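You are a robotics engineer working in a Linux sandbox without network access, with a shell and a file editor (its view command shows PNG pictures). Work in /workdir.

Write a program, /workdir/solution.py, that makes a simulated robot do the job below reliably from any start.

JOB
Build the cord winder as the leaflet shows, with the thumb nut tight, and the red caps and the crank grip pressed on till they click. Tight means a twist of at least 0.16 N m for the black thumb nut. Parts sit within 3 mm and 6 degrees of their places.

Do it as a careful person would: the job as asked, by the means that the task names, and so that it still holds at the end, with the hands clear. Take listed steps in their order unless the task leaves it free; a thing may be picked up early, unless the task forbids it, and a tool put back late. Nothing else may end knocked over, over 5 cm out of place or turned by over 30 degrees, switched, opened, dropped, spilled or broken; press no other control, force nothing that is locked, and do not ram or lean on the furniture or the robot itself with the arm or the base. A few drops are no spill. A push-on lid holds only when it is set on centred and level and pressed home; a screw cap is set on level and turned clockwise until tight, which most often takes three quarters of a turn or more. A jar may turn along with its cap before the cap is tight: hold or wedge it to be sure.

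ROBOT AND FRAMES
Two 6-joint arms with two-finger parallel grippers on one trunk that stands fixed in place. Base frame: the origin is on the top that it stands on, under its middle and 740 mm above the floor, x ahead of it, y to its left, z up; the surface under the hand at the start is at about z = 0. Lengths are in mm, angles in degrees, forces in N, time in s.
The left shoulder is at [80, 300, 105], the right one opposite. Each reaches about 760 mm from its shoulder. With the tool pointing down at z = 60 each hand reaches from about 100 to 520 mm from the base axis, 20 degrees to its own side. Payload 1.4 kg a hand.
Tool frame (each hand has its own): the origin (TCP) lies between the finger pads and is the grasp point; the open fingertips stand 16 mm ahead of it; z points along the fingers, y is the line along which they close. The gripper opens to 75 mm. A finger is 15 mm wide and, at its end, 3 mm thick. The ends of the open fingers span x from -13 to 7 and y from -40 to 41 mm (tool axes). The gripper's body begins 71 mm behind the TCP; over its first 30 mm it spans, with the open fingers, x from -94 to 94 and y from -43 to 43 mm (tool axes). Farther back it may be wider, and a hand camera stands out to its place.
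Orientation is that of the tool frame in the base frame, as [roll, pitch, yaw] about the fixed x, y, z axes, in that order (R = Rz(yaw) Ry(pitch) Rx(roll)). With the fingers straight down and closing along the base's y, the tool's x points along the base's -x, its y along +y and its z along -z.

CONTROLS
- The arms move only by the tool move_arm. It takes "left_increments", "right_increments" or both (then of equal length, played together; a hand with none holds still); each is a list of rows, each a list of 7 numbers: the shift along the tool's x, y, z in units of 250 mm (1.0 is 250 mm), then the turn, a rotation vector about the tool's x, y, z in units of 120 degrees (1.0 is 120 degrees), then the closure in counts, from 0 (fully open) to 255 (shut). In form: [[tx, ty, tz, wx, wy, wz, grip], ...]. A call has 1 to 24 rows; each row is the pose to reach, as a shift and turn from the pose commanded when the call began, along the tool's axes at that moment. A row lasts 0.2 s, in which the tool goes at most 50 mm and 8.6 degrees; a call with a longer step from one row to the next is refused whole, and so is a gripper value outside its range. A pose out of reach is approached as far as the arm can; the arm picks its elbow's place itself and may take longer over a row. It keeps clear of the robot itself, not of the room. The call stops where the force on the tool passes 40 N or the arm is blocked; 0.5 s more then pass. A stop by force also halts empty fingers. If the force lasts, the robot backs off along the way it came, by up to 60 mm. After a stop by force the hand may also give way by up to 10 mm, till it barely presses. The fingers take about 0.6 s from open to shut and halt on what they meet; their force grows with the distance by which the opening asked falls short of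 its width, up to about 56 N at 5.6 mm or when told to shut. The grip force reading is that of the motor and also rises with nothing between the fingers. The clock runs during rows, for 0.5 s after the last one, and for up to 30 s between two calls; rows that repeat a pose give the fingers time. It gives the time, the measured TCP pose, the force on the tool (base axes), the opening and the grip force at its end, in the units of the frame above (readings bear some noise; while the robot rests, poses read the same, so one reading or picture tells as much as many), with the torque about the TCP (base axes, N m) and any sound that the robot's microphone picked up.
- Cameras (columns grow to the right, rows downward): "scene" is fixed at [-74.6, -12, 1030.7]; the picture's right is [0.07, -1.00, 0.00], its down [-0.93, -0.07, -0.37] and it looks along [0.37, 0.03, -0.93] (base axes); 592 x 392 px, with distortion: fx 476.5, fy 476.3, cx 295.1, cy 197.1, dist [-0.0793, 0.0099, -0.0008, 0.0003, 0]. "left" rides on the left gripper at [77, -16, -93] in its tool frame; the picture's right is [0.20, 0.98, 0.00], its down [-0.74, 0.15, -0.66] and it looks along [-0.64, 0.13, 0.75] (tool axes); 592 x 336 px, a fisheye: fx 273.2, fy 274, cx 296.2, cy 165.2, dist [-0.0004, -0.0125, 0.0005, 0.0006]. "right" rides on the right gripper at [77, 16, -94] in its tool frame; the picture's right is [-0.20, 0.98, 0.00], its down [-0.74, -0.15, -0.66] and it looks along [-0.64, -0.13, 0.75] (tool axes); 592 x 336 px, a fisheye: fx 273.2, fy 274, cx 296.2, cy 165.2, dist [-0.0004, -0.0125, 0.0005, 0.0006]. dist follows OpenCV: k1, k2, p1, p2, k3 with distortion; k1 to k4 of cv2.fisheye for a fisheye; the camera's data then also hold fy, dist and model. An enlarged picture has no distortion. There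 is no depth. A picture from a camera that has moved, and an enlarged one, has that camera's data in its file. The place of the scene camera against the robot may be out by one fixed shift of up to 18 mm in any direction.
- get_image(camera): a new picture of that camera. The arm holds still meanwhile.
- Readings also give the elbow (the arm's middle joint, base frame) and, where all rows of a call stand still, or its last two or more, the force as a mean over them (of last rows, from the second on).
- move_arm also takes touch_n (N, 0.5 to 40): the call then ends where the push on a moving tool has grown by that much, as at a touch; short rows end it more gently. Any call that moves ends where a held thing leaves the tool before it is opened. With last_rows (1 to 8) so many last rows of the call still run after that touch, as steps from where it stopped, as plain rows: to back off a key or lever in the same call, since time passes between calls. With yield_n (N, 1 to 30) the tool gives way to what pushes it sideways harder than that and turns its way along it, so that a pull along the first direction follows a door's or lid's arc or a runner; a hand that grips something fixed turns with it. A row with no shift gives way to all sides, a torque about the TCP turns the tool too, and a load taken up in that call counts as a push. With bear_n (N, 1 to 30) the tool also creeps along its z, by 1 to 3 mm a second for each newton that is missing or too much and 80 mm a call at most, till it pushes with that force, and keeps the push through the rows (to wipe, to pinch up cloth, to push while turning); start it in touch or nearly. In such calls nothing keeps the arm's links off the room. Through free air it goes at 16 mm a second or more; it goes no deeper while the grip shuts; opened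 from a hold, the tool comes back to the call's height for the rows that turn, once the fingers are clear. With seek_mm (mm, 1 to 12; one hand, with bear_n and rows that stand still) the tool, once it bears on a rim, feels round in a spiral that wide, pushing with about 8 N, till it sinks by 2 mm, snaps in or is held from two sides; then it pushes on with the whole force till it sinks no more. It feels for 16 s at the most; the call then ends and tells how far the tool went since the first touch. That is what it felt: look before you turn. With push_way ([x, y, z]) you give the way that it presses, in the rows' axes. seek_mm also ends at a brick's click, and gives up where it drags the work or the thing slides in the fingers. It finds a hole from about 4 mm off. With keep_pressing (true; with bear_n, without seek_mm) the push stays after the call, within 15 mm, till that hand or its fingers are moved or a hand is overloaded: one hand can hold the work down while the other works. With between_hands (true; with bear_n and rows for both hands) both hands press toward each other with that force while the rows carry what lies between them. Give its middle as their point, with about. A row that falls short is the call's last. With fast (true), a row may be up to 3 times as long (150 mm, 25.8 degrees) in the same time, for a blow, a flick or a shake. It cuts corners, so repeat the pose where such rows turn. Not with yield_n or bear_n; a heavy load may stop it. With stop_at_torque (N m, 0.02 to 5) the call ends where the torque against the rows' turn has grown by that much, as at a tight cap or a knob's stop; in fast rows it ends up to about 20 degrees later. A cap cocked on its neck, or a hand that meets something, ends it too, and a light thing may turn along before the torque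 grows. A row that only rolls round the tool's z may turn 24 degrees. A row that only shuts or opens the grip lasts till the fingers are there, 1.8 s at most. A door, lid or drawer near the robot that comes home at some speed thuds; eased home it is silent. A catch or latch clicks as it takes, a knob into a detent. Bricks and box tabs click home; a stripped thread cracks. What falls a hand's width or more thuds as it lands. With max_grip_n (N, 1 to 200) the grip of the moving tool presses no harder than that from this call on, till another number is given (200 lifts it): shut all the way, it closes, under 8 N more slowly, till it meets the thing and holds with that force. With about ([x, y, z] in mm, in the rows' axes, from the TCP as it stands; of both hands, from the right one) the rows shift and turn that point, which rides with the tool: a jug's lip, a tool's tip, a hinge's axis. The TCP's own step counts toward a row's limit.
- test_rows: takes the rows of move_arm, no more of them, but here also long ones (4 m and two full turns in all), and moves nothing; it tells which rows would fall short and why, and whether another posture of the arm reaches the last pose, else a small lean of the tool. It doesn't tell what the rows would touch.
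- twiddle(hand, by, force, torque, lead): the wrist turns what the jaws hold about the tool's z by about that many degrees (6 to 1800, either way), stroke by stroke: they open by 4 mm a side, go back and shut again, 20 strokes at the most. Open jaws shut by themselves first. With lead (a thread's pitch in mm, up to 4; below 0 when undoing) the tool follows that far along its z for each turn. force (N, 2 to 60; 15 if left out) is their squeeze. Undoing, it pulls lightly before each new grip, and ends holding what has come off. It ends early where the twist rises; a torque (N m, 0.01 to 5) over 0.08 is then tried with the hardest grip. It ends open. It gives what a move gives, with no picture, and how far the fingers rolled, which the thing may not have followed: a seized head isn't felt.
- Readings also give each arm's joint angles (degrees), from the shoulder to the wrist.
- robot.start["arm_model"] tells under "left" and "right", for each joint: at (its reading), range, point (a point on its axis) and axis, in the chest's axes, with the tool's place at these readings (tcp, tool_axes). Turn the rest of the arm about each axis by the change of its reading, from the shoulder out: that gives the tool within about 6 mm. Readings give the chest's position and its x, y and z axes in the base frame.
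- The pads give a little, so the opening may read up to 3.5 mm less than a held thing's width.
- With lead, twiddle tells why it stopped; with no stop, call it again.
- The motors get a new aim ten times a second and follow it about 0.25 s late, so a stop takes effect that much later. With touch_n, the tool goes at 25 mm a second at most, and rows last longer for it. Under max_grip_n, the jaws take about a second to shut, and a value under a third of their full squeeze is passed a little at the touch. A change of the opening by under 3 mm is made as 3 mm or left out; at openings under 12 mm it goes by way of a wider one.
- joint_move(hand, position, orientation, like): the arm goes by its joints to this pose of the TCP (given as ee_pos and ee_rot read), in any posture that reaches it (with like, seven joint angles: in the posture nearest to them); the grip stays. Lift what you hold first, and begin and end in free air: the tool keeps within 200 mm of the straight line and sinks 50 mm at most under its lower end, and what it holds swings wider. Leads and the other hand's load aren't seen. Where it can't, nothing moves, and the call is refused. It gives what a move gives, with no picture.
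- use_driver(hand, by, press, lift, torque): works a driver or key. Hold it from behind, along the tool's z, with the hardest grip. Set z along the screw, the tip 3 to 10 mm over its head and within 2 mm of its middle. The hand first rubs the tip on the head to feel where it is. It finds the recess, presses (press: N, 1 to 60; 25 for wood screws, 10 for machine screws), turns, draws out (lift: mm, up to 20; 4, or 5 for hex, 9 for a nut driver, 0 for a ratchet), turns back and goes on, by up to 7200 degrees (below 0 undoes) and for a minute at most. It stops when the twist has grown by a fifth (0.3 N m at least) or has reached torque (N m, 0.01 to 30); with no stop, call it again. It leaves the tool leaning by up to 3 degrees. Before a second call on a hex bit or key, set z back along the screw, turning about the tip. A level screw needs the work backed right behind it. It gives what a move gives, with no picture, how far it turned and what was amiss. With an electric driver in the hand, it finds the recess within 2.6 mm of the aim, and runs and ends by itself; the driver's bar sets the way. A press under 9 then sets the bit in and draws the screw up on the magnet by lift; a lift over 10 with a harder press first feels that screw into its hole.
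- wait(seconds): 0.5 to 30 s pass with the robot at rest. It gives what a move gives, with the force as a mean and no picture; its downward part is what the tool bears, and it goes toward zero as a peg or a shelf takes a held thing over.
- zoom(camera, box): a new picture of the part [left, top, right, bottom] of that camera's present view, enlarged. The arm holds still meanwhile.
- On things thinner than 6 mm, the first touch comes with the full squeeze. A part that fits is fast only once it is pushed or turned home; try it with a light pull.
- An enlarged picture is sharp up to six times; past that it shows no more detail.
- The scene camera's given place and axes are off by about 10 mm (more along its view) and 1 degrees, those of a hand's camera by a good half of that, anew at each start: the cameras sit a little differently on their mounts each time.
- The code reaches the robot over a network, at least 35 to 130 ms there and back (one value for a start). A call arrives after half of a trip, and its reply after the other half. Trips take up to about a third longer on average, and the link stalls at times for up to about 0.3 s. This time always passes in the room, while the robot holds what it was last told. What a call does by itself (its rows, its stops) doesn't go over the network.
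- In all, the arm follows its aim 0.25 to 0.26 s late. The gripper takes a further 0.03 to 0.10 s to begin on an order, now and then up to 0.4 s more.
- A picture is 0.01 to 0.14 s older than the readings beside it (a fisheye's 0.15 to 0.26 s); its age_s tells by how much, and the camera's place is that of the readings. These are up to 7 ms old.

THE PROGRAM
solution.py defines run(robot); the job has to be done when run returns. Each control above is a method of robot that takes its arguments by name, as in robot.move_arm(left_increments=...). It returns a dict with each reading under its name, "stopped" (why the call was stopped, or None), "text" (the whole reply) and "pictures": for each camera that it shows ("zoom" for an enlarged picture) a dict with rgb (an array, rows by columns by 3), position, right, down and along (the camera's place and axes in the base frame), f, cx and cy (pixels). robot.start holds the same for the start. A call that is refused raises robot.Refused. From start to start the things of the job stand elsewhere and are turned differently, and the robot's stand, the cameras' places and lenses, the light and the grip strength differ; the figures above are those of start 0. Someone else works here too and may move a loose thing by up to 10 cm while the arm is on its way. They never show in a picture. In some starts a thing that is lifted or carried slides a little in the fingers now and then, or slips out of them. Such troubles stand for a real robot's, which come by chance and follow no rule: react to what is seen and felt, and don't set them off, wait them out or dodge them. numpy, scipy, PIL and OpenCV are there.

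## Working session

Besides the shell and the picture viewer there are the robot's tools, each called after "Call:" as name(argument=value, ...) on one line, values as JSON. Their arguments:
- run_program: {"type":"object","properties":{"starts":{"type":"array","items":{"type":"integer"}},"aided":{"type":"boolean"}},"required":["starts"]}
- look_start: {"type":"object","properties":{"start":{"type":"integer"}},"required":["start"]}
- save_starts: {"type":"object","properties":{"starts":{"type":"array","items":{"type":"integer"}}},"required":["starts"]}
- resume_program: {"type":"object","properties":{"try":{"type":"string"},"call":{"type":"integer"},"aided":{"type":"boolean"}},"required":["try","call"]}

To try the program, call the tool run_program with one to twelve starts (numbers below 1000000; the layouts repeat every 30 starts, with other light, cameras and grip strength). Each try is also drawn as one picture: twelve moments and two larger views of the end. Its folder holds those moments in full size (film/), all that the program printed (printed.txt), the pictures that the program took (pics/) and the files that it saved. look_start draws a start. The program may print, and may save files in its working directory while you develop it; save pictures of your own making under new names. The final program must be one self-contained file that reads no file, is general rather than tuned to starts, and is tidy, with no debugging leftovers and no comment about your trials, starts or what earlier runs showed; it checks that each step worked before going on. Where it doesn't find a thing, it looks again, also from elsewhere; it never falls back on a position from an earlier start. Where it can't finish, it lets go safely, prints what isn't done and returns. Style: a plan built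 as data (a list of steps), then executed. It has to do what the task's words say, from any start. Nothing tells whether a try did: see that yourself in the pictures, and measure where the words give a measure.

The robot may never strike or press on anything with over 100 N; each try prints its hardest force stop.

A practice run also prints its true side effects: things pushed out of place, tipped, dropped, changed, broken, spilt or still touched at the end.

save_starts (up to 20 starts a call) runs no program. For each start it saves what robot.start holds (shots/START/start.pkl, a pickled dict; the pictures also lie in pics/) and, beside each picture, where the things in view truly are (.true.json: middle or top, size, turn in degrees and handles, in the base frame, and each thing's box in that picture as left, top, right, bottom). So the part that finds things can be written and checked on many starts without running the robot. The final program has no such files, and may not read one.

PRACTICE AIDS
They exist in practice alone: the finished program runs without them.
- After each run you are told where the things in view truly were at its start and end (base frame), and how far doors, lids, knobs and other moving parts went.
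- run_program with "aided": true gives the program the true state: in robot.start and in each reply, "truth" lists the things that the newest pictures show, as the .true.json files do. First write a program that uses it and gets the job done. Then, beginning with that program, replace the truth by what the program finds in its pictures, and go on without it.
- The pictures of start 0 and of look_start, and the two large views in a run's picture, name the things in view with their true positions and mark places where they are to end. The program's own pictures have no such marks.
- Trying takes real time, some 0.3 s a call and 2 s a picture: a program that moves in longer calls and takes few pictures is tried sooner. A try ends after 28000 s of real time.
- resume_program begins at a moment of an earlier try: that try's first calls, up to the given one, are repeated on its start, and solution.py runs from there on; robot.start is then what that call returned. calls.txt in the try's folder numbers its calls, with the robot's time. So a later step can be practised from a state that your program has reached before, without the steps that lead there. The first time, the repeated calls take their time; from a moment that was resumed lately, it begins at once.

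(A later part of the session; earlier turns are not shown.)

Call:
run_program(starts=[160,161,162,163,164,165,166,167,168,169])

```text
start 160: the program ran to its end; ended at 866 s after 548 calls; force stops 0; side effects: none; picture: runs/052_start160/film.png
truly, at the start (base frame, mm): orange disc middle [289.0, 231.0, 16.0], turned -86.0 degrees; yellow disc middle [285.0, -308.0, 14.0], turned -115.0 degrees; white ring middle [491.0, 70.0, 5.0], turned -101.0 degrees; white ring middle [432.0, 59.0, 5.0], turned -90.0 degrees; blue peg middle [547.0, 222.0, 31.0], turned -81.0 degrees; blue peg middle [445.0, 221.0, 31.0], turned -116.0 degrees; blue peg middle [402.0, 185.0, 31.0], turned -123.0 degrees; blue peg middle [485.0, 230.0, 31.0], turned -94.0 degrees; blue peg middle [424.0, 128.0, 31.0], turned -116.0 degrees; blue peg middle [382.0, 110.0, 31.0], turned -80.0 degrees; grey roller middle [507.0, -174.0, 15.0], turned -67.0 degrees; grey roller middle [437.0, -284.0, 15.0], turned -110.0 degrees; black thumb nut middle [493.0, -76.0, 9.0], turned -78.0 degrees; green crank grip middle [423.0, -209.0, 20.0], turned -99.0 degrees; red cap middle [491.0, -233.0, 8.0], turned -89.0 degrees; red cap middle [571.0, -333.0, 8.0], turned -63.0 degrees
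truly, at the end (base frame, mm): orange disc middle [334.0, -5.0, 46.0], turned -90.0 degrees; yellow disc middle [333.0, -5.0, 102.0], turned -90.0 degrees; white ring middle [333.0, -5.0, 121.0], turned -122.0 degrees; white ring middle [334.0, -5.0, 25.0], turned -117.0 degrees; blue peg middle [289.0, 21.0, 69.0], turned -165.0 degrees; blue peg middle [379.0, 21.0, 69.0], turned -177.0 degrees; blue peg middle [334.0, -57.0, 69.0], turned -167.0 degrees; blue peg middle [334.0, 47.0, 69.0], turned -110.0 degrees; blue peg middle [289.0, -31.0, 69.0], turned -138.0 degrees; blue peg middle [379.0, -31.0, 69.0], turned -55.0 degrees; grey roller middle [312.0, -145.0, 61.0], turned -71.0 degrees; grey roller middle [354.0, -145.0, 61.0], turned -85.0 degrees; black thumb nut middle [333.0, -5.0, 136.0], turned -78.0 degrees; green crank grip middle [273.0, -5.0, 116.0], turned -58.0 degrees; red cap middle [354.0, -145.0, 85.0], turned -70.0 degrees; red cap middle [312.0, -145.0, 85.0], turned -16.0 degrees
The cord winder is built.

start 161: the program ran to its end; ended at 914 s after 583 calls; force stops 0; side effects: none; picture: runs/052_start161/film.png
truly, at the start (base frame, mm): orange disc middle [262.0, 203.0, 16.0], turned -103.0 degrees; yellow disc middle [272.0, -289.0, 14.0], turned -89.0 degrees; white ring middle [384.0, 133.0, 5.0], turned -91.0 degrees; white ring middle [462.0, 6.0, 5.0], turned -106.0 degrees; blue peg middle [459.0, 241.0, 31.0], turned -114.0 degrees; blue peg middle [417.0, 248.0, 31.0], turned -121.0 degrees; blue peg middle [510.0, 85.0, 31.0], turned -105.0 degrees; blue peg middle [434.0, 186.0, 31.0], turned -70.0 degrees; blue peg middle [516.0, 169.0, 31.0], turned -92.0 degrees; blue peg middle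 [463.0, 133.0, 31.0], turned -123.0 degrees; grey roller middle [460.0, -230.0, 15.0], turned -94.0 degrees; grey roller middle [395.0, -279.0, 15.0], turned -102.0 degrees; black thumb nut middle [437.0, -112.0, 9.0], turned -87.0 degrees; green crank grip middle [487.0, -167.0, 20.0], turned -82.0 degrees; red cap middle [532.0, -244.0, 8.0], turned -94.0 degrees; red cap middle [584.0, -259.0, 8.0], turned -122.0 degrees
truly, at the end (base frame, mm): orange disc middle [333.0, -5.0, 46.0], turned 151.0 degrees; yellow disc middle [333.0, -4.0, 102.0], turned -90.0 degrees; white ring middle [333.0, -5.0, 121.0], turned -172.0 degrees; white ring middle [333.0, -5.0, 25.0], turned -125.0 degrees; blue peg middle [378.0, -30.0, 69.0], turned 124.0 degrees; blue peg middle [333.0, -56.0, 69.0], turned -179.0 degrees; blue peg middle [332.0, 47.0, 69.0], turned -164.0 degrees; blue peg middle [288.0, -31.0, 69.0], turned -173.0 degrees; blue peg middle [378.0, 22.0, 69.0], turned -157.0 degrees; blue peg middle [287.0, 21.0, 69.0], turned 147.0 degrees; grey roller middle [312.0, -145.0, 61.0], turned -93.0 degrees; grey roller middle [354.0, -145.0, 61.0], turned -78.0 degrees; black thumb nut middle [333.0, -5.0, 136.0], turned -94.0 degrees; green crank grip middle [273.0, -4.0, 116.0], turned -124.0 degrees; red cap middle [354.0, -145.0, 85.0], turned -74.0 degrees; red cap middle [312.0, -145.0, 85.0], turned -86.0 degrees
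The cord winder is built.

start 162: the program ran to its end; ended at 909 s after 564 calls; force stops 0; side effects: none; picture: runs/052_start162/film.png
truly, at the start (base frame, mm): orange disc middle [253.0, 195.0, 16.0], turned -101.0 degrees; yellow disc middle [250.0, -352.0, 14.0], turned -122.0 degrees; white ring middle [463.0, 66.0, 5.0], turned -103.0 degrees; white ring middle [450.0, 1.0, 5.0], turned -106.0 degrees; blue peg middle [398.0, 306.0, 31.0], turned -82.0 degrees; blue peg middle [446.0, 204.0, 31.0], turned -82.0 degrees; blue peg middle [403.0, 130.0, 31.0], turned -59.0 degrees; blue peg middle [491.0, 300.0, 31.0], turned -81.0 degrees; blue peg middle [461.0, 113.0, 31.0], turned -118.0 degrees; blue peg middle [447.0, 164.0, 31.0], turned -82.0 degrees; grey roller middle [395.0, -222.0, 15.0], turned -90.0 degrees; grey roller middle [413.0, -339.0, 15.0], turned -95.0 degrees; black thumb nut middle [489.0, -119.0, 9.0], turned -98.0 degrees; green crank grip middle [498.0, -170.0, 20.0], turned -84.0 degrees; red cap middle [468.0, -304.0, 8.0], turned -126.0 degrees; red cap middle [454.0, -203.0, 8.0], turned -77.0 degrees
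truly, at the end (base frame, mm): orange disc middle [333.0, -5.0, 46.0], turned 151.0 degrees; yellow disc middle [333.0, -5.0, 102.0], turned -90.0 degrees; white ring middle [333.0, -5.0, 121.0], turned 175.0 degrees; white ring middle [333.0, -5.0, 25.0], turned -110.0 degrees; blue peg middle [334.0, -57.0, 69.0], turned -149.0 degrees; blue peg middle [378.0, -30.0, 69.0], turned 153.0 degrees; blue peg middle [288.0, -32.0, 69.0], turned -161.0 degrees; blue peg middle [377.0, 22.0, 69.0], turned -159.0 degrees; blue peg middle [332.0, 47.0, 69.0], turned 112.0 degrees; blue peg middle [287.0, 21.0, 69.0], turned -171.0 degrees; grey roller middle [354.0, -145.0, 61.0], turned -106.0 degrees; grey roller middle [312.0, -145.0, 61.0], turned -77.0 degrees; black thumb nut middle [333.0, -5.0, 136.0], turned -103.0 degrees; green crank grip middle [273.0, -5.0, 116.0], turned -119.0 degrees; red cap middle [312.0, -145.0, 85.0], turned -93.0 degrees; red cap middle [354.0, -145.0, 85.0], turned -63.0 degrees
The cord winder is built.

start 163: the program ran to its end; ended at 909 s after 583 calls; force stops 0; side effects: none; picture: runs/052_start163/film.png
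truly, at the start (base frame, mm): orange disc middle [308.0, 242.0, 16.0], turned -82.0 degrees; yellow disc middle [273.0, -357.0, 14.0], turned -54.0 degrees; white ring middle [512.0, 24.0, 5.0], turned -112.0 degrees; white ring middle [450.0, 58.0, 5.0], turned -89.0 degrees; blue peg middle [425.0, 291.0, 31.0], turned -113.0 degrees; blue peg middle [375.0, 123.0, 31.0], turned -60.0 degrees; blue peg middle [503.0, 81.0, 31.0], turned -126.0 degrees; blue peg middle [483.0, 256.0, 31.0], turned -79.0 degrees; blue peg middle [423.0, 124.0, 31.0], turned -119.0 degrees; blue peg middle [425.0, 171.0, 31.0], turned -91.0 degrees; grey roller middle [467.0, -258.0, 15.0], turned -75.0 degrees; grey roller middle [433.0, -350.0, 15.0], turned -87.0 degrees; black thumb nut middle [462.0, -116.0, 9.0], turned -77.0 degrees; green crank grip middle [513.0, -108.0, 20.0], turned -73.0 degrees; red cap middle [479.0, -175.0, 8.0], turned -100.0 degrees; red cap middle [421.0, -237.0, 8.0], turned -95.0 degrees
truly, at the end (base frame, mm): orange disc middle [333.0, -5.0, 46.0], turned 152.0 degrees; yellow disc middle [333.0, -5.0, 102.0], turned -90.0 degrees; white ring middle [333.0, -5.0, 121.0], turned 111.0 degrees; white ring middle [333.0, -5.0, 25.0], turned -94.0 degrees; blue peg middle [287.0, 20.0, 69.0], turned 65.0 degrees; blue peg middle [288.0, -32.0, 69.0], turned -155.0 degrees; blue peg middle [377.0, 22.0, 69.0], turned 50.0 degrees; blue peg middle [378.0, -30.0, 69.0], turned 152.0 degrees; blue peg middle [331.0, 47.0, 69.0], turned 101.0 degrees; blue peg middle [334.0, -57.0, 69.0], turned 97.0 degrees; grey roller middle [312.0, -145.0, 61.0], turned -68.0 degrees; grey roller middle [354.0, -145.0, 61.0], turned -50.0 degrees; black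 thumb nut middle [333.0, -5.0, 136.0], turned -94.0 degrees; green crank grip middle [273.0, -6.0, 116.0], turned 169.0 degrees; red cap middle [312.0, -145.0, 85.0], turned -84.0 degrees; red cap middle [354.0, -145.0, 85.0], turned -76.0 degrees
The cord winder is built.

start 164: the program ran to its end; ended at 926 s after 603 calls; force stops 0; side effects: none; picture: runs/052_start164/film.png
truly, at the start (base frame, mm): orange disc middle [270.0, 211.0, 16.0], turned -65.0 degrees; yellow disc middle [254.0, -352.0, 14.0], turned -88.0 degrees; white ring middle [450.0, 35.0, 5.0], turned -72.0 degrees; white ring middle [445.0, -38.0, 5.0], turned -95.0 degrees; blue peg middle [457.0, 227.0, 31.0], turned -90.0 degrees; blue peg middle [403.0, 110.0, 31.0], turned -94.0 degrees; blue peg middle [500.0, 15.0, 31.0], turned -86.0 degrees; blue peg middle [501.0, 271.0, 31.0], turned -110.0 degrees; blue peg middle [460.0, 173.0, 31.0], turned -105.0 degrees; blue peg middle [449.0, 108.0, 31.0], turned -83.0 degrees; grey roller middle [522.0, -170.0, 15.0], turned -51.0 degrees; grey roller middle [423.0, -355.0, 15.0], turned -96.0 degrees; black thumb nut middle [473.0, -89.0, 9.0], turned -90.0 degrees; green crank grip middle [444.0, -196.0, 20.0], turned -109.0 degrees; red cap middle [545.0, -233.0, 8.0], turned -103.0 degrees; red cap middle [389.0, -224.0, 8.0], turned -123.0 degrees
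truly, at the end (base frame, mm): orange disc middle [333.0, -5.0, 46.0], turned -149.0 degrees; yellow disc middle [333.0, -5.0, 102.0], turned -90.0 degrees; white ring middle [333.0, -5.0, 121.0], turned -133.0 degrees; white ring middle [333.0, -5.0, 25.0], turned -73.0 degrees; blue peg middle [288.0, -31.0, 69.0], turned 161.0 degrees; blue peg middle [333.0, -57.0, 69.0], turned -128.0 degrees; blue peg middle [332.0, 47.0, 69.0], turned -140.0 degrees; blue peg middle [377.0, 22.0, 69.0], turned 174.0 degrees; blue peg middle [378.0, -30.0, 69.0], turned 143.0 degrees; blue peg middle [287.0, 21.0, 69.0], turned -167.0 degrees; grey roller middle [312.0, -145.0, 61.0], turned -54.0 degrees; grey roller middle [354.0, -145.0, 61.0], turned -58.0 degrees; black thumb nut middle [333.0, -5.0, 136.0], turned -91.0 degrees; green crank grip middle [273.0, -4.0, 116.0], turned -136.0 degrees; red cap middle [312.0, -145.0, 85.0], turned -78.0 degrees; red cap middle [354.0, -145.0, 85.0], turned -106.0 degrees
upper white ring: the white ring isn't where it was
The cord winder is built.

start 165: the program ran to its end; ended at 567 s after 454 calls; force stops 0; side effects: none; picture: runs/052_start165/film.png
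truly, at the start (base frame, mm): orange disc middle [225.0, 213.0, 16.0], turned -128.0 degrees; yellow disc middle [292.0, -306.0, 14.0], turned -80.0 degrees; white ring middle [428.0, 81.0, 5.0], turned -127.0 degrees; white ring middle [452.0, -8.0, 5.0], turned -76.0 degrees; blue peg middle [432.0, 296.0, 31.0], turned -91.0 degrees; blue peg middle [435.0, 224.0, 31.0], turned -110.0 degrees; blue peg middle [512.0, 68.0, 31.0], turned -88.0 degrees; blue peg middle [393.0, 137.0, 31.0], turned -103.0 degrees; blue peg middle [490.0, 251.0, 31.0], turned -90.0 degrees; blue peg middle [502.0, -14.0, 31.0], turned -66.0 degrees; grey roller middle [429.0, -216.0, 15.0], turned -99.0 degrees; grey roller middle [436.0, -377.0, 15.0], turned -87.0 degrees; black thumb nut middle [486.0, -92.0, 9.0], turned -60.0 degrees; green crank grip middle [429.0, -167.0, 20.0], turned -94.0 degrees; red cap middle [483.0, -146.0, 8.0], turned -69.0 degrees; red cap middle [500.0, -351.0, 8.0], turned -117.0 degrees
truly, at the end (base frame, mm): orange disc middle [332.0, -5.0, 46.0], turned -148.0 degrees; yellow disc middle [370.0, -252.0, 23.0], turned -43.0 degrees; white ring middle [333.0, -5.0, 25.0], turned -154.0 degrees; white ring middle [348.0, 317.0, 5.0], turned -58.0 degrees; blue peg middle [334.0, -57.0, 69.0], turned -153.0 degrees; blue peg middle [376.0, 22.0, 69.0], turned -169.0 degrees; blue peg middle [331.0, 47.0, 69.0], turned -80.0 degrees; blue peg middle [378.0, -30.0, 69.0], turned -82.0 degrees; blue peg middle [288.0, -32.0, 69.0], turned -139.0 degrees; blue peg middle [286.0, 20.0, 69.0], turned -45.0 degrees; grey roller middle [354.0, -145.0, 61.0], turned -83.0 degrees; grey roller middle [312.0, -145.0, 61.0], turned -50.0 degrees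; black thumb nut middle [486.0, -92.0, 9.0], turned -60.0 degrees; green crank grip middle [429.0, -167.0, 20.0], turned -94.0 degrees; red cap middle [312.0, -145.0, 85.0], turned -67.0 degrees; red cap middle [354.0, -145.0, 85.0], turned -81.0 degrees
orange disc: the white ring isn't where it was
yellow disc: the right arm was stopped: stopped in row 12 (right hand): the held thing left the tool; the commanded pose is now the measured one
yellow disc: the yellow disc isn't where it was
yellow disc: the yellow disc isn't where it was
yellow disc: the yellow disc isn't where it was
yellow disc: the yellow disc isn't where it was
yellow disc: the yellow disc isn't where it was
yellow disc: the yellow disc isn't where it was
yellow disc: the right arm was stopped: stopped in row 6 (right hand): the held thing left the tool; the commanded pose is now the measured one
yellow disc: the yellow disc isn't where it was
yellow disc: the yellow disc isn't where it was
Not done: yellow disc, upper white ring, thumb nut on the shaft, thumb nut tight, green crank grip, crank to the front

start 166: the program ran to its end; ended at 862 s after 589 calls; force stops 0; side effects: none; picture: runs/052_start166/film.png
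truly, at the start (base frame, mm): orange disc middle [293.0, 233.0, 16.0], turned -122.0 degrees; yellow disc middle [230.0, -324.0, 14.0], turned -112.0 degrees; white ring middle [508.0, -25.0, 5.0], turned -99.0 degrees; white ring middle [461.0, 32.0, 5.0], turned -92.0 degrees; blue peg middle [428.0, 259.0, 31.0], turned -78.0 degrees; blue peg middle [462.0, 179.0, 31.0], turned -65.0 degrees; blue peg middle [454.0, 137.0, 31.0], turned -94.0 degrees; blue peg middle [572.0, 182.0, 31.0], turned -106.0 degrees; blue peg middle [514.0, 235.0, 31.0], turned -66.0 degrees; blue peg middle [532.0, 156.0, 31.0], turned -112.0 degrees; grey roller middle [448.0, -236.0, 15.0], turned -71.0 degrees; grey roller middle [385.0, -358.0, 15.0], turned -111.0 degrees; black thumb nut middle [465.0, -89.0, 9.0], turned -71.0 degrees; green crank grip middle [384.0, -253.0, 20.0], turned -123.0 degrees; red cap middle [397.0, -306.0, 8.0], turned -86.0 degrees; red cap middle [436.0, -355.0, 8.0], turned -110.0 degrees
truly, at the end (base frame, mm): orange disc middle [333.0, -5.0, 46.0], turned 151.0 degrees; yellow disc middle [333.0, -5.0, 102.0], turned -90.0 degrees; white ring middle [333.0, -5.0, 121.0], turned -156.0 degrees; white ring middle [333.0, -5.0, 25.0], turned -134.0 degrees; blue peg middle [334.0, -57.0, 69.0], turned -133.0 degrees; blue peg middle [289.0, -32.0, 69.0], turned -169.0 degrees; blue peg middle [379.0, -30.0, 69.0], turned 162.0 degrees; blue peg middle [332.0, 47.0, 69.0], turned 176.0 degrees; blue peg middle [288.0, 20.0, 69.0], turned -171.0 degrees; blue peg middle [378.0, 22.0, 69.0], turned -178.0 degrees; grey roller middle [312.0, -145.0, 61.0], turned -67.0 degrees; grey roller middle [354.0, -145.0, 61.0], turned -71.0 degrees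; black thumb nut middle [333.0, -5.0, 136.0], turned -70.0 degrees; green crank grip middle [273.0, -5.0, 116.0], turned -146.0 degrees; red cap middle [354.0, -145.0, 85.0], turned -56.0 degrees; red cap middle [312.0, -145.0, 85.0], turned -67.0 degrees
yellow disc: the yellow disc has been moved
The cord winder is built.

start 167: the program ran to its end; ended at 967 s after 618 calls; force stops 0; side effects: none; picture: runs/052_start167/film.png
truly, at the start (base frame, mm): orange disc middle [191.0, 142.0, 16.0], turned -100.0 degrees; yellow disc middle [301.0, -315.0, 14.0], turned -116.0 degrees; white ring middle [440.0, 59.0, 5.0], turned -109.0 degrees; white ring middle [494.0, -38.0, 5.0], turned -81.0 degrees; blue peg middle [416.0, 282.0, 31.0], turned -110.0 degrees; blue peg middle [379.0, 205.0, 31.0], turned -66.0 degrees; blue peg middle [350.0, 122.0, 31.0], turned -64.0 degrees; blue peg middle [450.0, 161.0, 31.0], turned -72.0 degrees; blue peg middle [447.0, 219.0, 31.0], turned -78.0 degrees; blue peg middle [499.0, 99.0, 31.0], turned -112.0 degrees; grey roller middle [437.0, -263.0, 15.0], turned -107.0 degrees; grey roller middle [468.0, -320.0, 15.0], turned -93.0 degrees; black thumb nut middle [493.0, -99.0, 9.0], turned -84.0 degrees; green crank grip middle [493.0, -146.0, 20.0], turned -80.0 degrees; red cap middle [519.0, -267.0, 8.0], turned -111.0 degrees; leaflet middle [647.0, 72.0, 133.0], turned -88.0 degrees
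truly, at the end (base frame, mm): orange disc middle [333.0, -5.0, 46.0], turned -90.0 degrees; yellow disc middle [333.0, -5.0, 102.0], turned -91.0 degrees; white ring middle [333.0, -5.0, 25.0], turned -122.0 degrees; white ring middle [333.0, -5.0, 121.0], turned -71.0 degrees; blue peg middle [378.0, 20.0, 69.0], turned -178.0 degrees; blue peg middle [378.0, -32.0, 69.0], turned -57.0 degrees; blue peg middle [332.0, -57.0, 69.0], turned -104.0 degrees; blue peg middle [333.0, 47.0, 69.0], turned -75.0 degrees; blue peg middle [288.0, -31.0, 69.0], turned -120.0 degrees; blue peg middle [288.0, 21.0, 69.0], turned -117.0 degrees; grey roller middle [354.0, -145.0, 61.0], turned -87.0 degrees; grey roller middle [312.0, -145.0, 61.0], turned -70.0 degrees; black thumb nut middle [333.0, -5.0, 136.0], turned -92.0 degrees; green crank grip middle [273.0, -4.0, 116.0], turned -46.0 degrees; red cap middle [312.0, -145.0, 85.0], turned -155.0 degrees; red cap middle [354.0, -145.0, 85.0], turned -88.0 degrees
The cord winder is built.

start 168: the program ran to its end; ended at 915 s after 578 calls; force stops 0; side effects: none; picture: runs/052_start168/film.png
truly, at the start (base frame, mm): orange disc middle [196.0, 143.0, 16.0], turned -60.0 degrees; yellow disc middle [202.0, -321.0, 14.0], turned -90.0 degrees; white ring middle [507.0, 18.0, 5.0], turned -106.0 degrees; white ring middle [447.0, 20.0, 5.0], turned -124.0 degrees; blue peg middle [374.0, 136.0, 31.0], turned -112.0 degrees; blue peg middle [382.0, 208.0, 31.0], turned -98.0 degrees; blue peg middle [514.0, 85.0, 31.0], turned -68.0 degrees; blue peg middle [475.0, 317.0, 31.0], turned -82.0 degrees; blue peg middle [468.0, 252.0, 31.0], turned -81.0 degrees; blue peg middle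 [486.0, 191.0, 31.0], turned -69.0 degrees; grey roller middle [427.0, -266.0, 15.0], turned -104.0 degrees; grey roller middle [404.0, -342.0, 15.0], turned -70.0 degrees; black thumb nut middle [500.0, -74.0, 9.0], turned -68.0 degrees; green crank grip middle [488.0, -190.0, 20.0], turned -124.0 degrees; red cap middle [443.0, -211.0, 8.0], turned -110.0 degrees; red cap middle [524.0, -274.0, 8.0], turned -104.0 degrees
truly, at the end (base frame, mm): orange disc middle [333.0, -5.0, 46.0], turned 151.0 degrees; yellow disc middle [333.0, -5.0, 102.0], turned -90.0 degrees; white ring middle [333.0, -5.0, 121.0], turned 118.0 degrees; white ring middle [332.0, -5.0, 25.0], turned -142.0 degrees; blue peg middle [287.0, 20.0, 69.0], turned 96.0 degrees; blue peg middle [288.0, -32.0, 69.0], turned 153.0 degrees; blue peg middle [377.0, 22.0, 69.0], turned 167.0 degrees; blue peg middle [332.0, 47.0, 69.0], turned 111.0 degrees; blue peg middle [334.0, -57.0, 69.0], turned 94.0 degrees; blue peg middle [378.0, -30.0, 69.0], turned 164.0 degrees; grey roller middle [312.0, -145.0, 61.0], turned -97.0 degrees; grey roller middle [354.0, -145.0, 61.0], turned -34.0 degrees; black thumb nut middle [333.0, -5.0, 136.0], turned -30.0 degrees; green crank grip middle [273.0, -5.0, 116.0], turned 141.0 degrees; red cap middle [354.0, -145.0, 85.0], turned -94.0 degrees; red cap middle [312.0, -145.0, 85.0], turned -74.0 degrees
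upper white ring: the white ring isn't where it was
The cord winder is built.

start 169: the program ran to its end; ended at 870 s after 553 calls; force stops 0; side effects: none; picture: runs/052_start169/film.png
truly, at the start (base frame, mm): orange disc middle [327.0, 195.0, 16.0], turned -97.0 degrees; yellow disc middle [270.0, -335.0, 14.0], turned -111.0 degrees; white ring middle [442.0, 52.0, 5.0], turned -81.0 degrees; white ring middle [435.0, -26.0, 5.0], turned -77.0 degrees; blue peg middle [462.0, 233.0, 31.0], turned -82.0 degrees; blue peg middle [451.0, 195.0, 31.0], turned -85.0 degrees; blue peg middle [453.0, 150.0, 31.0], turned -82.0 degrees; blue peg middle [478.0, 276.0, 31.0], turned -88.0 degrees; blue peg middle [514.0, 200.0, 31.0], turned -114.0 degrees; blue peg middle [503.0, 0.0, 31.0], turned -87.0 degrees; grey roller middle [505.0, -148.0, 15.0], turned -83.0 degrees; grey roller middle [565.0, -294.0, 15.0], turned -101.0 degrees; black thumb nut middle [449.0, -82.0, 9.0], turned -109.0 degrees; green crank grip middle [408.0, -235.0, 20.0], turned -94.0 degrees; red cap middle [430.0, -326.0, 8.0], turned -100.0 degrees; red cap middle [509.0, -218.0, 8.0], turned -78.0 degrees
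truly, at the end (base frame, mm): orange disc middle [334.0, -5.0, 46.0], turned -150.0 degrees; yellow disc middle [333.0, -5.0, 102.0], turned -90.0 degrees; white ring middle [333.0, -5.0, 25.0], turned -98.0 degrees; white ring middle [333.0, -5.0, 121.0], turned -65.0 degrees; blue peg middle [334.0, -57.0, 69.0], turned -120.0 degrees; blue peg middle [379.0, -31.0, 69.0], turned -70.0 degrees; blue peg middle [289.0, -31.0, 69.0], turned -117.0 degrees; blue peg middle [379.0, 21.0, 69.0], turned -158.0 degrees; blue peg middle [334.0, 47.0, 69.0], turned -127.0 degrees; blue peg middle [289.0, 21.0, 69.0], turned -94.0 degrees; grey roller middle [354.0, -145.0, 61.0], turned -74.0 degrees; grey roller middle [312.0, -145.0, 61.0], turned -78.0 degrees; black thumb nut middle [333.0, -5.0, 136.0], turned -130.0 degrees; green crank grip middle [273.0, -5.0, 116.0], turned -50.0 degrees; red cap middle [354.0, -145.0, 85.0], turned -70.0 degrees; red cap middle [312.0, -145.0, 85.0], turned -56.0 degrees
The cord winder is built.
```

View /workdir/runs/052_start165/film.png

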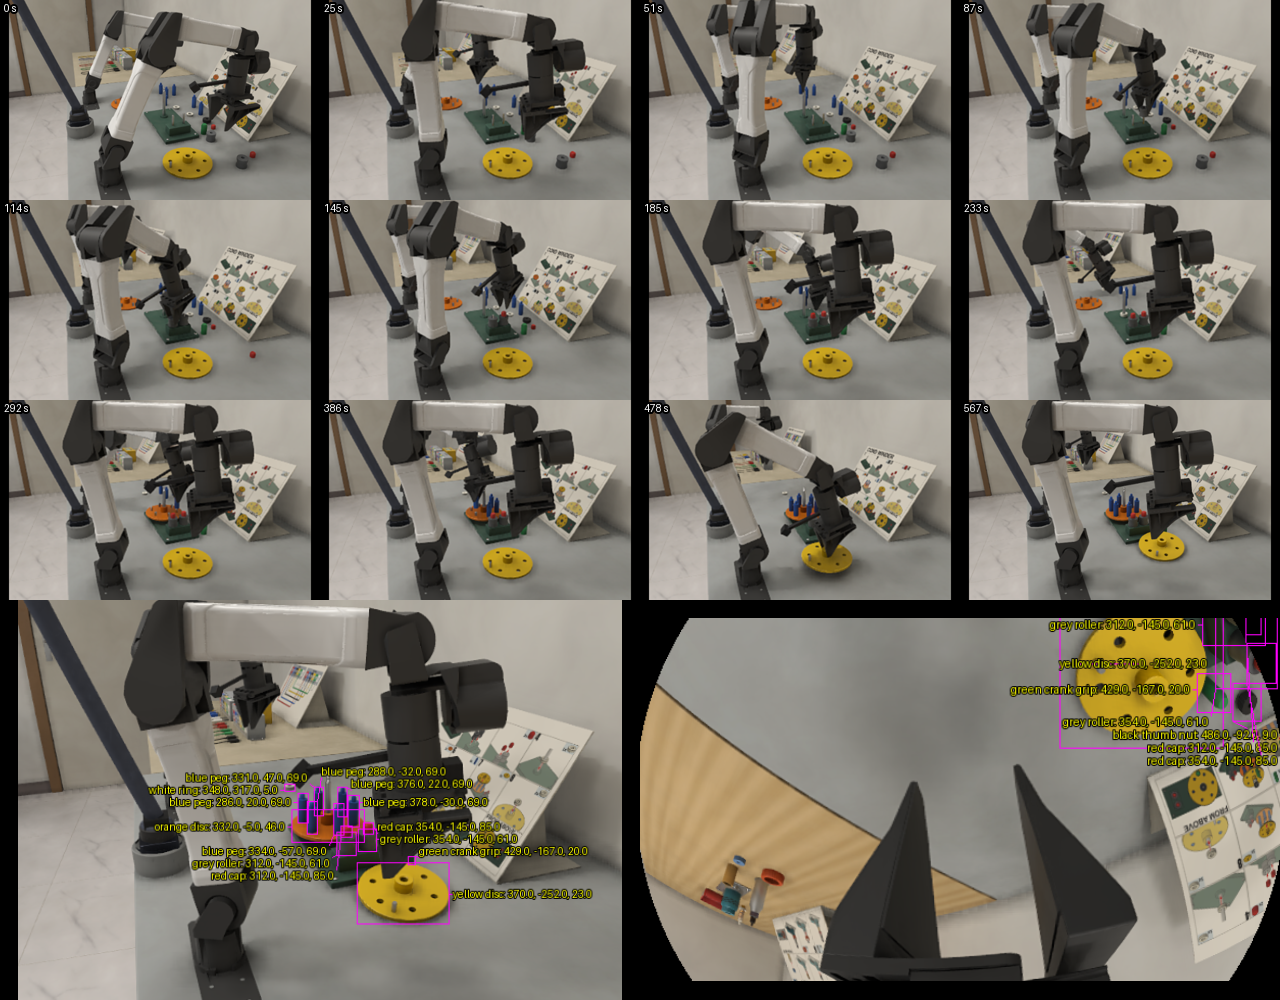

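```bash
cd /workdir && cp solution.py old/solution_v9_final.py && ls runs/052_start165 && grep -n "left the tool" runs/052_start165/calls.txt | head; sed -n 355,460p runs/052_start165/calls.txt | cut -c1-220
```

```text
calls.txt
film
film.png
pics
printed.txt
solution.py
355 454.8 s zoom
356 457.4 s move_arm
357 458.4 s move_arm
358 460.2 s move_arm
359 461.8 s move_arm
360 461.8 s zoom
361 464.1 s move_arm
362 464.1 s zoom
363 467.2 s move_arm
364 467.2 s zoom
365 467.9 s test_rows
366 470.8 s move_arm
367 472.0 s move_arm
368 472.0 s zoom
369 473.7 s move_arm
370 473.7 s zoom
371 475.0 s move_arm
372 476.2 s move_arm
373 477.7 s move_arm
374 477.8 s zoom
375 481.9 s move_arm
376 483.5 s move_arm
377 484.5 s move_arm
378 484.5 s zoom
379 484.7 s test_rows
380 486.7 s move_arm
381 488.0 s move_arm
382 488.1 s zoom
383 489.9 s move_arm
384 489.9 s zoom
385 492.3 s move_arm
386 493.4 s move_arm
387 493.5 s zoom
388 495.4 s move_arm
389 496.8 s move_arm
390 496.8 s zoom
391 498.7 s move_arm
392 498.7 s zoom
393 501.0 s move_arm
394 502.4 s move_arm
395 502.4 s zoom
396 504.3 s move_arm
397 505.7 s move_arm
398 505.7 s zoom
399 507.6 s move_arm
400 507.7 s zoom
401 510.0 s move_arm
402 511.2 s move_arm
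403 511.2 s zoom
404 511.4 s test_rows
405 513.2 s move_arm
406 514.5 s move_arm
407 514.6 s zoom
408 516.6 s move_arm
409 517.8 s move_arm
410 517.9 s zoom
411 519.8 s move_arm
412 521.1 s move_arm
413 521.2 s zoom
414 523.2 s move_arm
415 524.4 s move_arm
416 524.5 s zoom
417 526.3 s move_arm
418 527.7 s move_arm
419 527.8 s zoom
420 529.6 s move_arm
421 529.6 s zoom
422 531.9 s move_arm
423 533.1 s move_arm
424 533.1 s zoom
425 533.3 s test_rows
426 535.1 s move_arm
427 536.5 s move_arm
428 536.5 s zoom
429 538.3 s move_arm
430 538.4 s zoom
431 539.8 s move_arm
432 540.8 s move_arm
433 541.7 s move_arm
434 542.9 s move_arm
435 544.9 s move_arm
436 544.9 s zoom
437 547.9 s move_arm
438 549.7 s move_arm
439 550.7 s move_arm
440 550.7 s zoom
441 552.6 s move_arm
442 554.0 s move_arm
443 554.0 s zoom
444 555.8 s move_arm
445 555.8 s zoom
446 558.1 s move_arm
447 559.4 s move_arm
448 559.5 s zoom
449 561.4 s move_arm
450 562.7 s move_arm
451 562.8 s zoom
452 564.6 s move_arm
453 564.6 s zoom
454 567.3 s move_arm
```

```bash
cd /workdir && cat fp.py && ls runs/052_start165/pics | tail -50 | tr '\n' ' ' && cat src/g_grasp.py
```

```text
# fp.py size cols run call,call,...: pictures of a final-build run by call number
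import sys,glob,cv2,numpy as np
size,cols,run=int(sys.argv[1]),int(sys.argv[2]),sys.argv[3]
d=glob.glob(f'/workdir/runs/{run}*')[0]
calls=[int(l.split()[0]) for l in open(d+'/calls.txt') if l.split() and l.split()[-1]=='zoom']
pics=sorted(glob.glob(d+'/pics/*_zoom.png'))
print(len(calls),len(pics))
M=dict(zip(calls,pics)); ims=[]
for n in map(int,sys.argv[4].split(',')):
    im=cv2.imread(M[n])[::-1,::-1]; im=cv2.resize(im,(size,size),interpolation=cv2.INTER_AREA); cv2.putText(im,f'{n}',(4,16),0,.5,(0,255,255),1,cv2.LINE_AA); ims.append(im)
while len(ims)%cols: ims.append(np.zeros_like(ims[0]))
cv2.imwrite('/workdir/tmp/a.png',np.vstack([np.hstack(ims[i:i+cols]) for i in range(0,len(ims),cols)]))
424_zoom.json 424_zoom.png 426_zoom.json 426_zoom.png 429_zoom.json 429_zoom.png 432_zoom.json 432_zoom.png 434_zoom.json 434_zoom.png 437_zoom.json 437_zoom.png 441_zoom.json 441_zoom.png 443_zoom.json 443_zoom.png 446_zoom.json 446_zoom.png 450_zoom.json 450_zoom.png 453_zoom.json 453_zoom.png 456_zoom.json 456_zoom.png 459_zoom.json 459_zoom.png 462_zoom.json 462_zoom.png 464_zoom.json 464_zoom.png 468_zoom.json 468_zoom.png 472_zoom.json 472_zoom.png 474_zoom.json 474_zoom.png 480_zoom.json 480_zoom.png 484_zoom.json 484_zoom.png 487_zoom.json 487_zoom.png 489_zoom.json 489_zoom.png 492_zoom.json 492_zoom.png 496_zoom.json 496_zoom.png 498_zoom.json 498_zoom.png 

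# ------------------------------------------------------------------ choosing a grasp

PINCH, FINGERTIP = 11.0, 16.0
HOVER, ABOVE, GAP = 50.0, 22.0, 6.0
PICK_PLAY, RELEASE_PLAY = 13.0, 8.0
# The hand's tilt and its swing from the arm's own direction that are liked best at each new attempt.
MANNERS = [(20, 0), (27, 20), (20, -20), (14, 0), (27, -30), (20, 30)]
TILTS, BACKWARD_TILTS = (7, 14, 20, 27, 34, 41), (0, -7, -14, -21)
# A fallen part is taken with this tilt, from the side of its top, and put down with the opposite one.
RIGHTING_TILT = 45


class Step:
    """One thing to be done with a part at a post, which stands at a place on the plate or on a carrier.

    gates: the heights at which the part may catch on its way down, the first being the post's end,
    each with how well the part has to be centred there; seat: the height of its foot at the end.
    """

    def __init__(self, name, action, kind, carrier, at, gates, seat):
        self.name, self.action, self.kind, self.carrier = name, action, kind, carrier
        self.at, self.gates, self.top, self.seat = at, gates, gates[0][0], seat

    def pose(self, table, height):
        """The pose of the part with its foot at this height on the post."""
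        return (table.fitted(self.carrier)[0].pose if self.carrier else np.eye(4)) @ shift(*self.at, height)


def grasp_pose(foot, kind, bearing, tilt):
    """The tool as it holds an upright part whose foot is at the given point."""
    corner = (FINGERTIP - PINCH) * math.cos(math.radians(tilt)) + 6 * abs(math.sin(math.radians(tilt)))
    return hand_pose(foot + UP * (kind.tips + corner), bearing, tilt) @ shift(z=-PINCH)


def ease(arm, tools, opening, cloud):
    """How comfortably the hand takes these poses: 0 with room to spare, -99 not at all."""
    joints = [arm.joints_for(tool) for tool in tools]
    room, reaches = min(map(joint_room, joints)), [arm.reach_to(tool[:3, 3]) for tool in tools]
    if room < 1.5 or min(reaches) < 120:
        return -99.0
    cloud = cloud[cloud[:, 2] > min(lowest_point(arm, q, opening) for q in joints) - 1]
    backs = [body.corners()[:, 2].min() for tool in tools for body in hand_bodies(arm, tool, opening)[2:]]
    free = min(*backs, *(clearance(arm, q, opening, cloud) for q in joints))
    if free < 1.5 or not arm.unfolded(joints):
        return -99.0
    return 1.5 * min(free - 8, 0) + 0.5 * min(room - 6, 0) + 0.06 * min(500 - max(reaches), 0)


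def sight_room(camera, point, cloud):
    """How far the line of sight to the point passes from the things that rise above it."""
    cloud = cloud[(cloud[:, 2] > point[2] + 2) & (np.linalg.norm(cloud - point, axis=1) < 150)] - point
    way = unit(camera - point)
    return np.linalg.norm(cloud - np.outer(np.maximum(cloud @ way, 0), way), axis=1).min(initial=FAR)


def best_bearing(liked, rate, bearings=None):
    """The best rating and its bearing; the farther from the liked one, the worse."""
    best = (-99.0, liked)
    for bearing in sorted(liked + np.arange(-100, 101, 10) if bearings is None else bearings,
                          key=lambda bearing: abs(wrap(bearing - liked))):
        cost = (wrap(bearing - liked) / 45) ** 2
        if -cost > best[0]:
            best = max(best, (rate(bearing) - cost, bearing))
    return best


def lowest_hold(step):
    """The height down to which the hand can take the part before the post's end meets its palm."""
    return max(step.seat, step.top - step.kind.tips - 66)


def wanted_yaw(table, kind):
    """The turn of a disc in its place: the crank toward the robot, the holes over the pegs."""
    return wrap(heading(table.fitted(ORANGE)[0].pose[:2, 0]), 60) if kind is YELLOW else 0.0


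class Grasp:
    """How one arm takes a part and, for a step, brings it to its post: a tilt, and a bearing at each end."""

    def __init__(self, arm, table, part, step, tilt, swing):
        self.arm, self.part, self.tilt, self.cloud = arm, part, tilt, table.cloud([part])
        along = heading(part.pose[:2, 0]) + np.array([180] if tilt == RIGHTING_TILT else [180, 0])
        self.rating, self.pick_bearing = best_bearing(
            arm.bearing_to(part.middle) + swing, self.rate_pick, along if part.kind.lying else None)
        if step and self.rating > -99:
            turn = wanted_yaw(table, part.kind) - heading(part.pose[:2, 0])
            bearings = self.pick_bearing + turn + np.arange(0, 360, 60) if part.kind.marks else None
            rating, self.place_bearing = best_bearing(
                arm.bearing_to(step.pose(table, 0)[:3, 3]) + swing,
                lambda bearing: self.rate_place(table, step, bearing, turn), bearings)
            self.rating += rating

    def rate_pick(self, bearing):
        tool = grasp_pose(self.part.pose[:3, 3], self.part.kind, bearing, self.tilt)
        tools = [tool @ shift(z=-back) for back in (0, HOVER / 2, HOVER)] + [shift(z=30) @ tool]
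        return ease(self.arm, tools, self.part.kind.width + PICK_PLAY, self.cloud)

    def rate_place(self, table, step, bearing, turn):
        tools = [grasp_pose(step.pose(table, height)[:3, 3], step.kind, bearing, self.tilt)
                 for height in (lowest_hold(step), step.top + ABOVE)]
        room = sight_room((tools[1] @ self.arm.mount)[:3, 3], step.pose(table, step.top)[:3, 3], self.cloud)
        askew = step.kind is YELLOW and abs(wrap(bearing - self.pick_bearing - turn)) > 1
        return ease(self.arm, tools, step.kind.width + RELEASE_PLAY, self.cloud) + 0.2 * min(room - 25, 0) - 1.2 * askew


def tilts_for(part, step, liked):
    """The tilts with which the part may be taken, each with its cost, the best liked first."""
    tilts = sorted(TILTS if step else TILTS + BACKWARD_TILTS, key=lambda tilt: abs(tilt - liked - 2))
    costs = [(tilt, ((tilt - liked) / 12) ** 2 + 12 * part.fallen) for tilt in tilts]
    if part.fallen:
        return [] if step else [(RIGHTING_TILT, 0)] + costs
    return costs


def choose_grasp(arms, table, parts, step, attempt):
    """The easiest way to take one of the parts, for the step or just to set it aside; None if there is none."""
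    options = sorted(((arm, part) for part in parts for arm in arms),
                     key=lambda option: option[0].reach_to(option[1].middle))
    (liked, swing), best = MANNERS[attempt % len(MANNERS)], None
    for arm, part in options:
        for tilt, cost in tilts_for(part, step, liked):
            grasp = Grasp(arm, table, part, step, tilt, swing)
            grasp.rating -= cost
            if best is None or grasp.rating > best.rating:
                best = grasp
            if best.rating > -2.5:
                return best
    return best if best and best.rating > -45 else None
```

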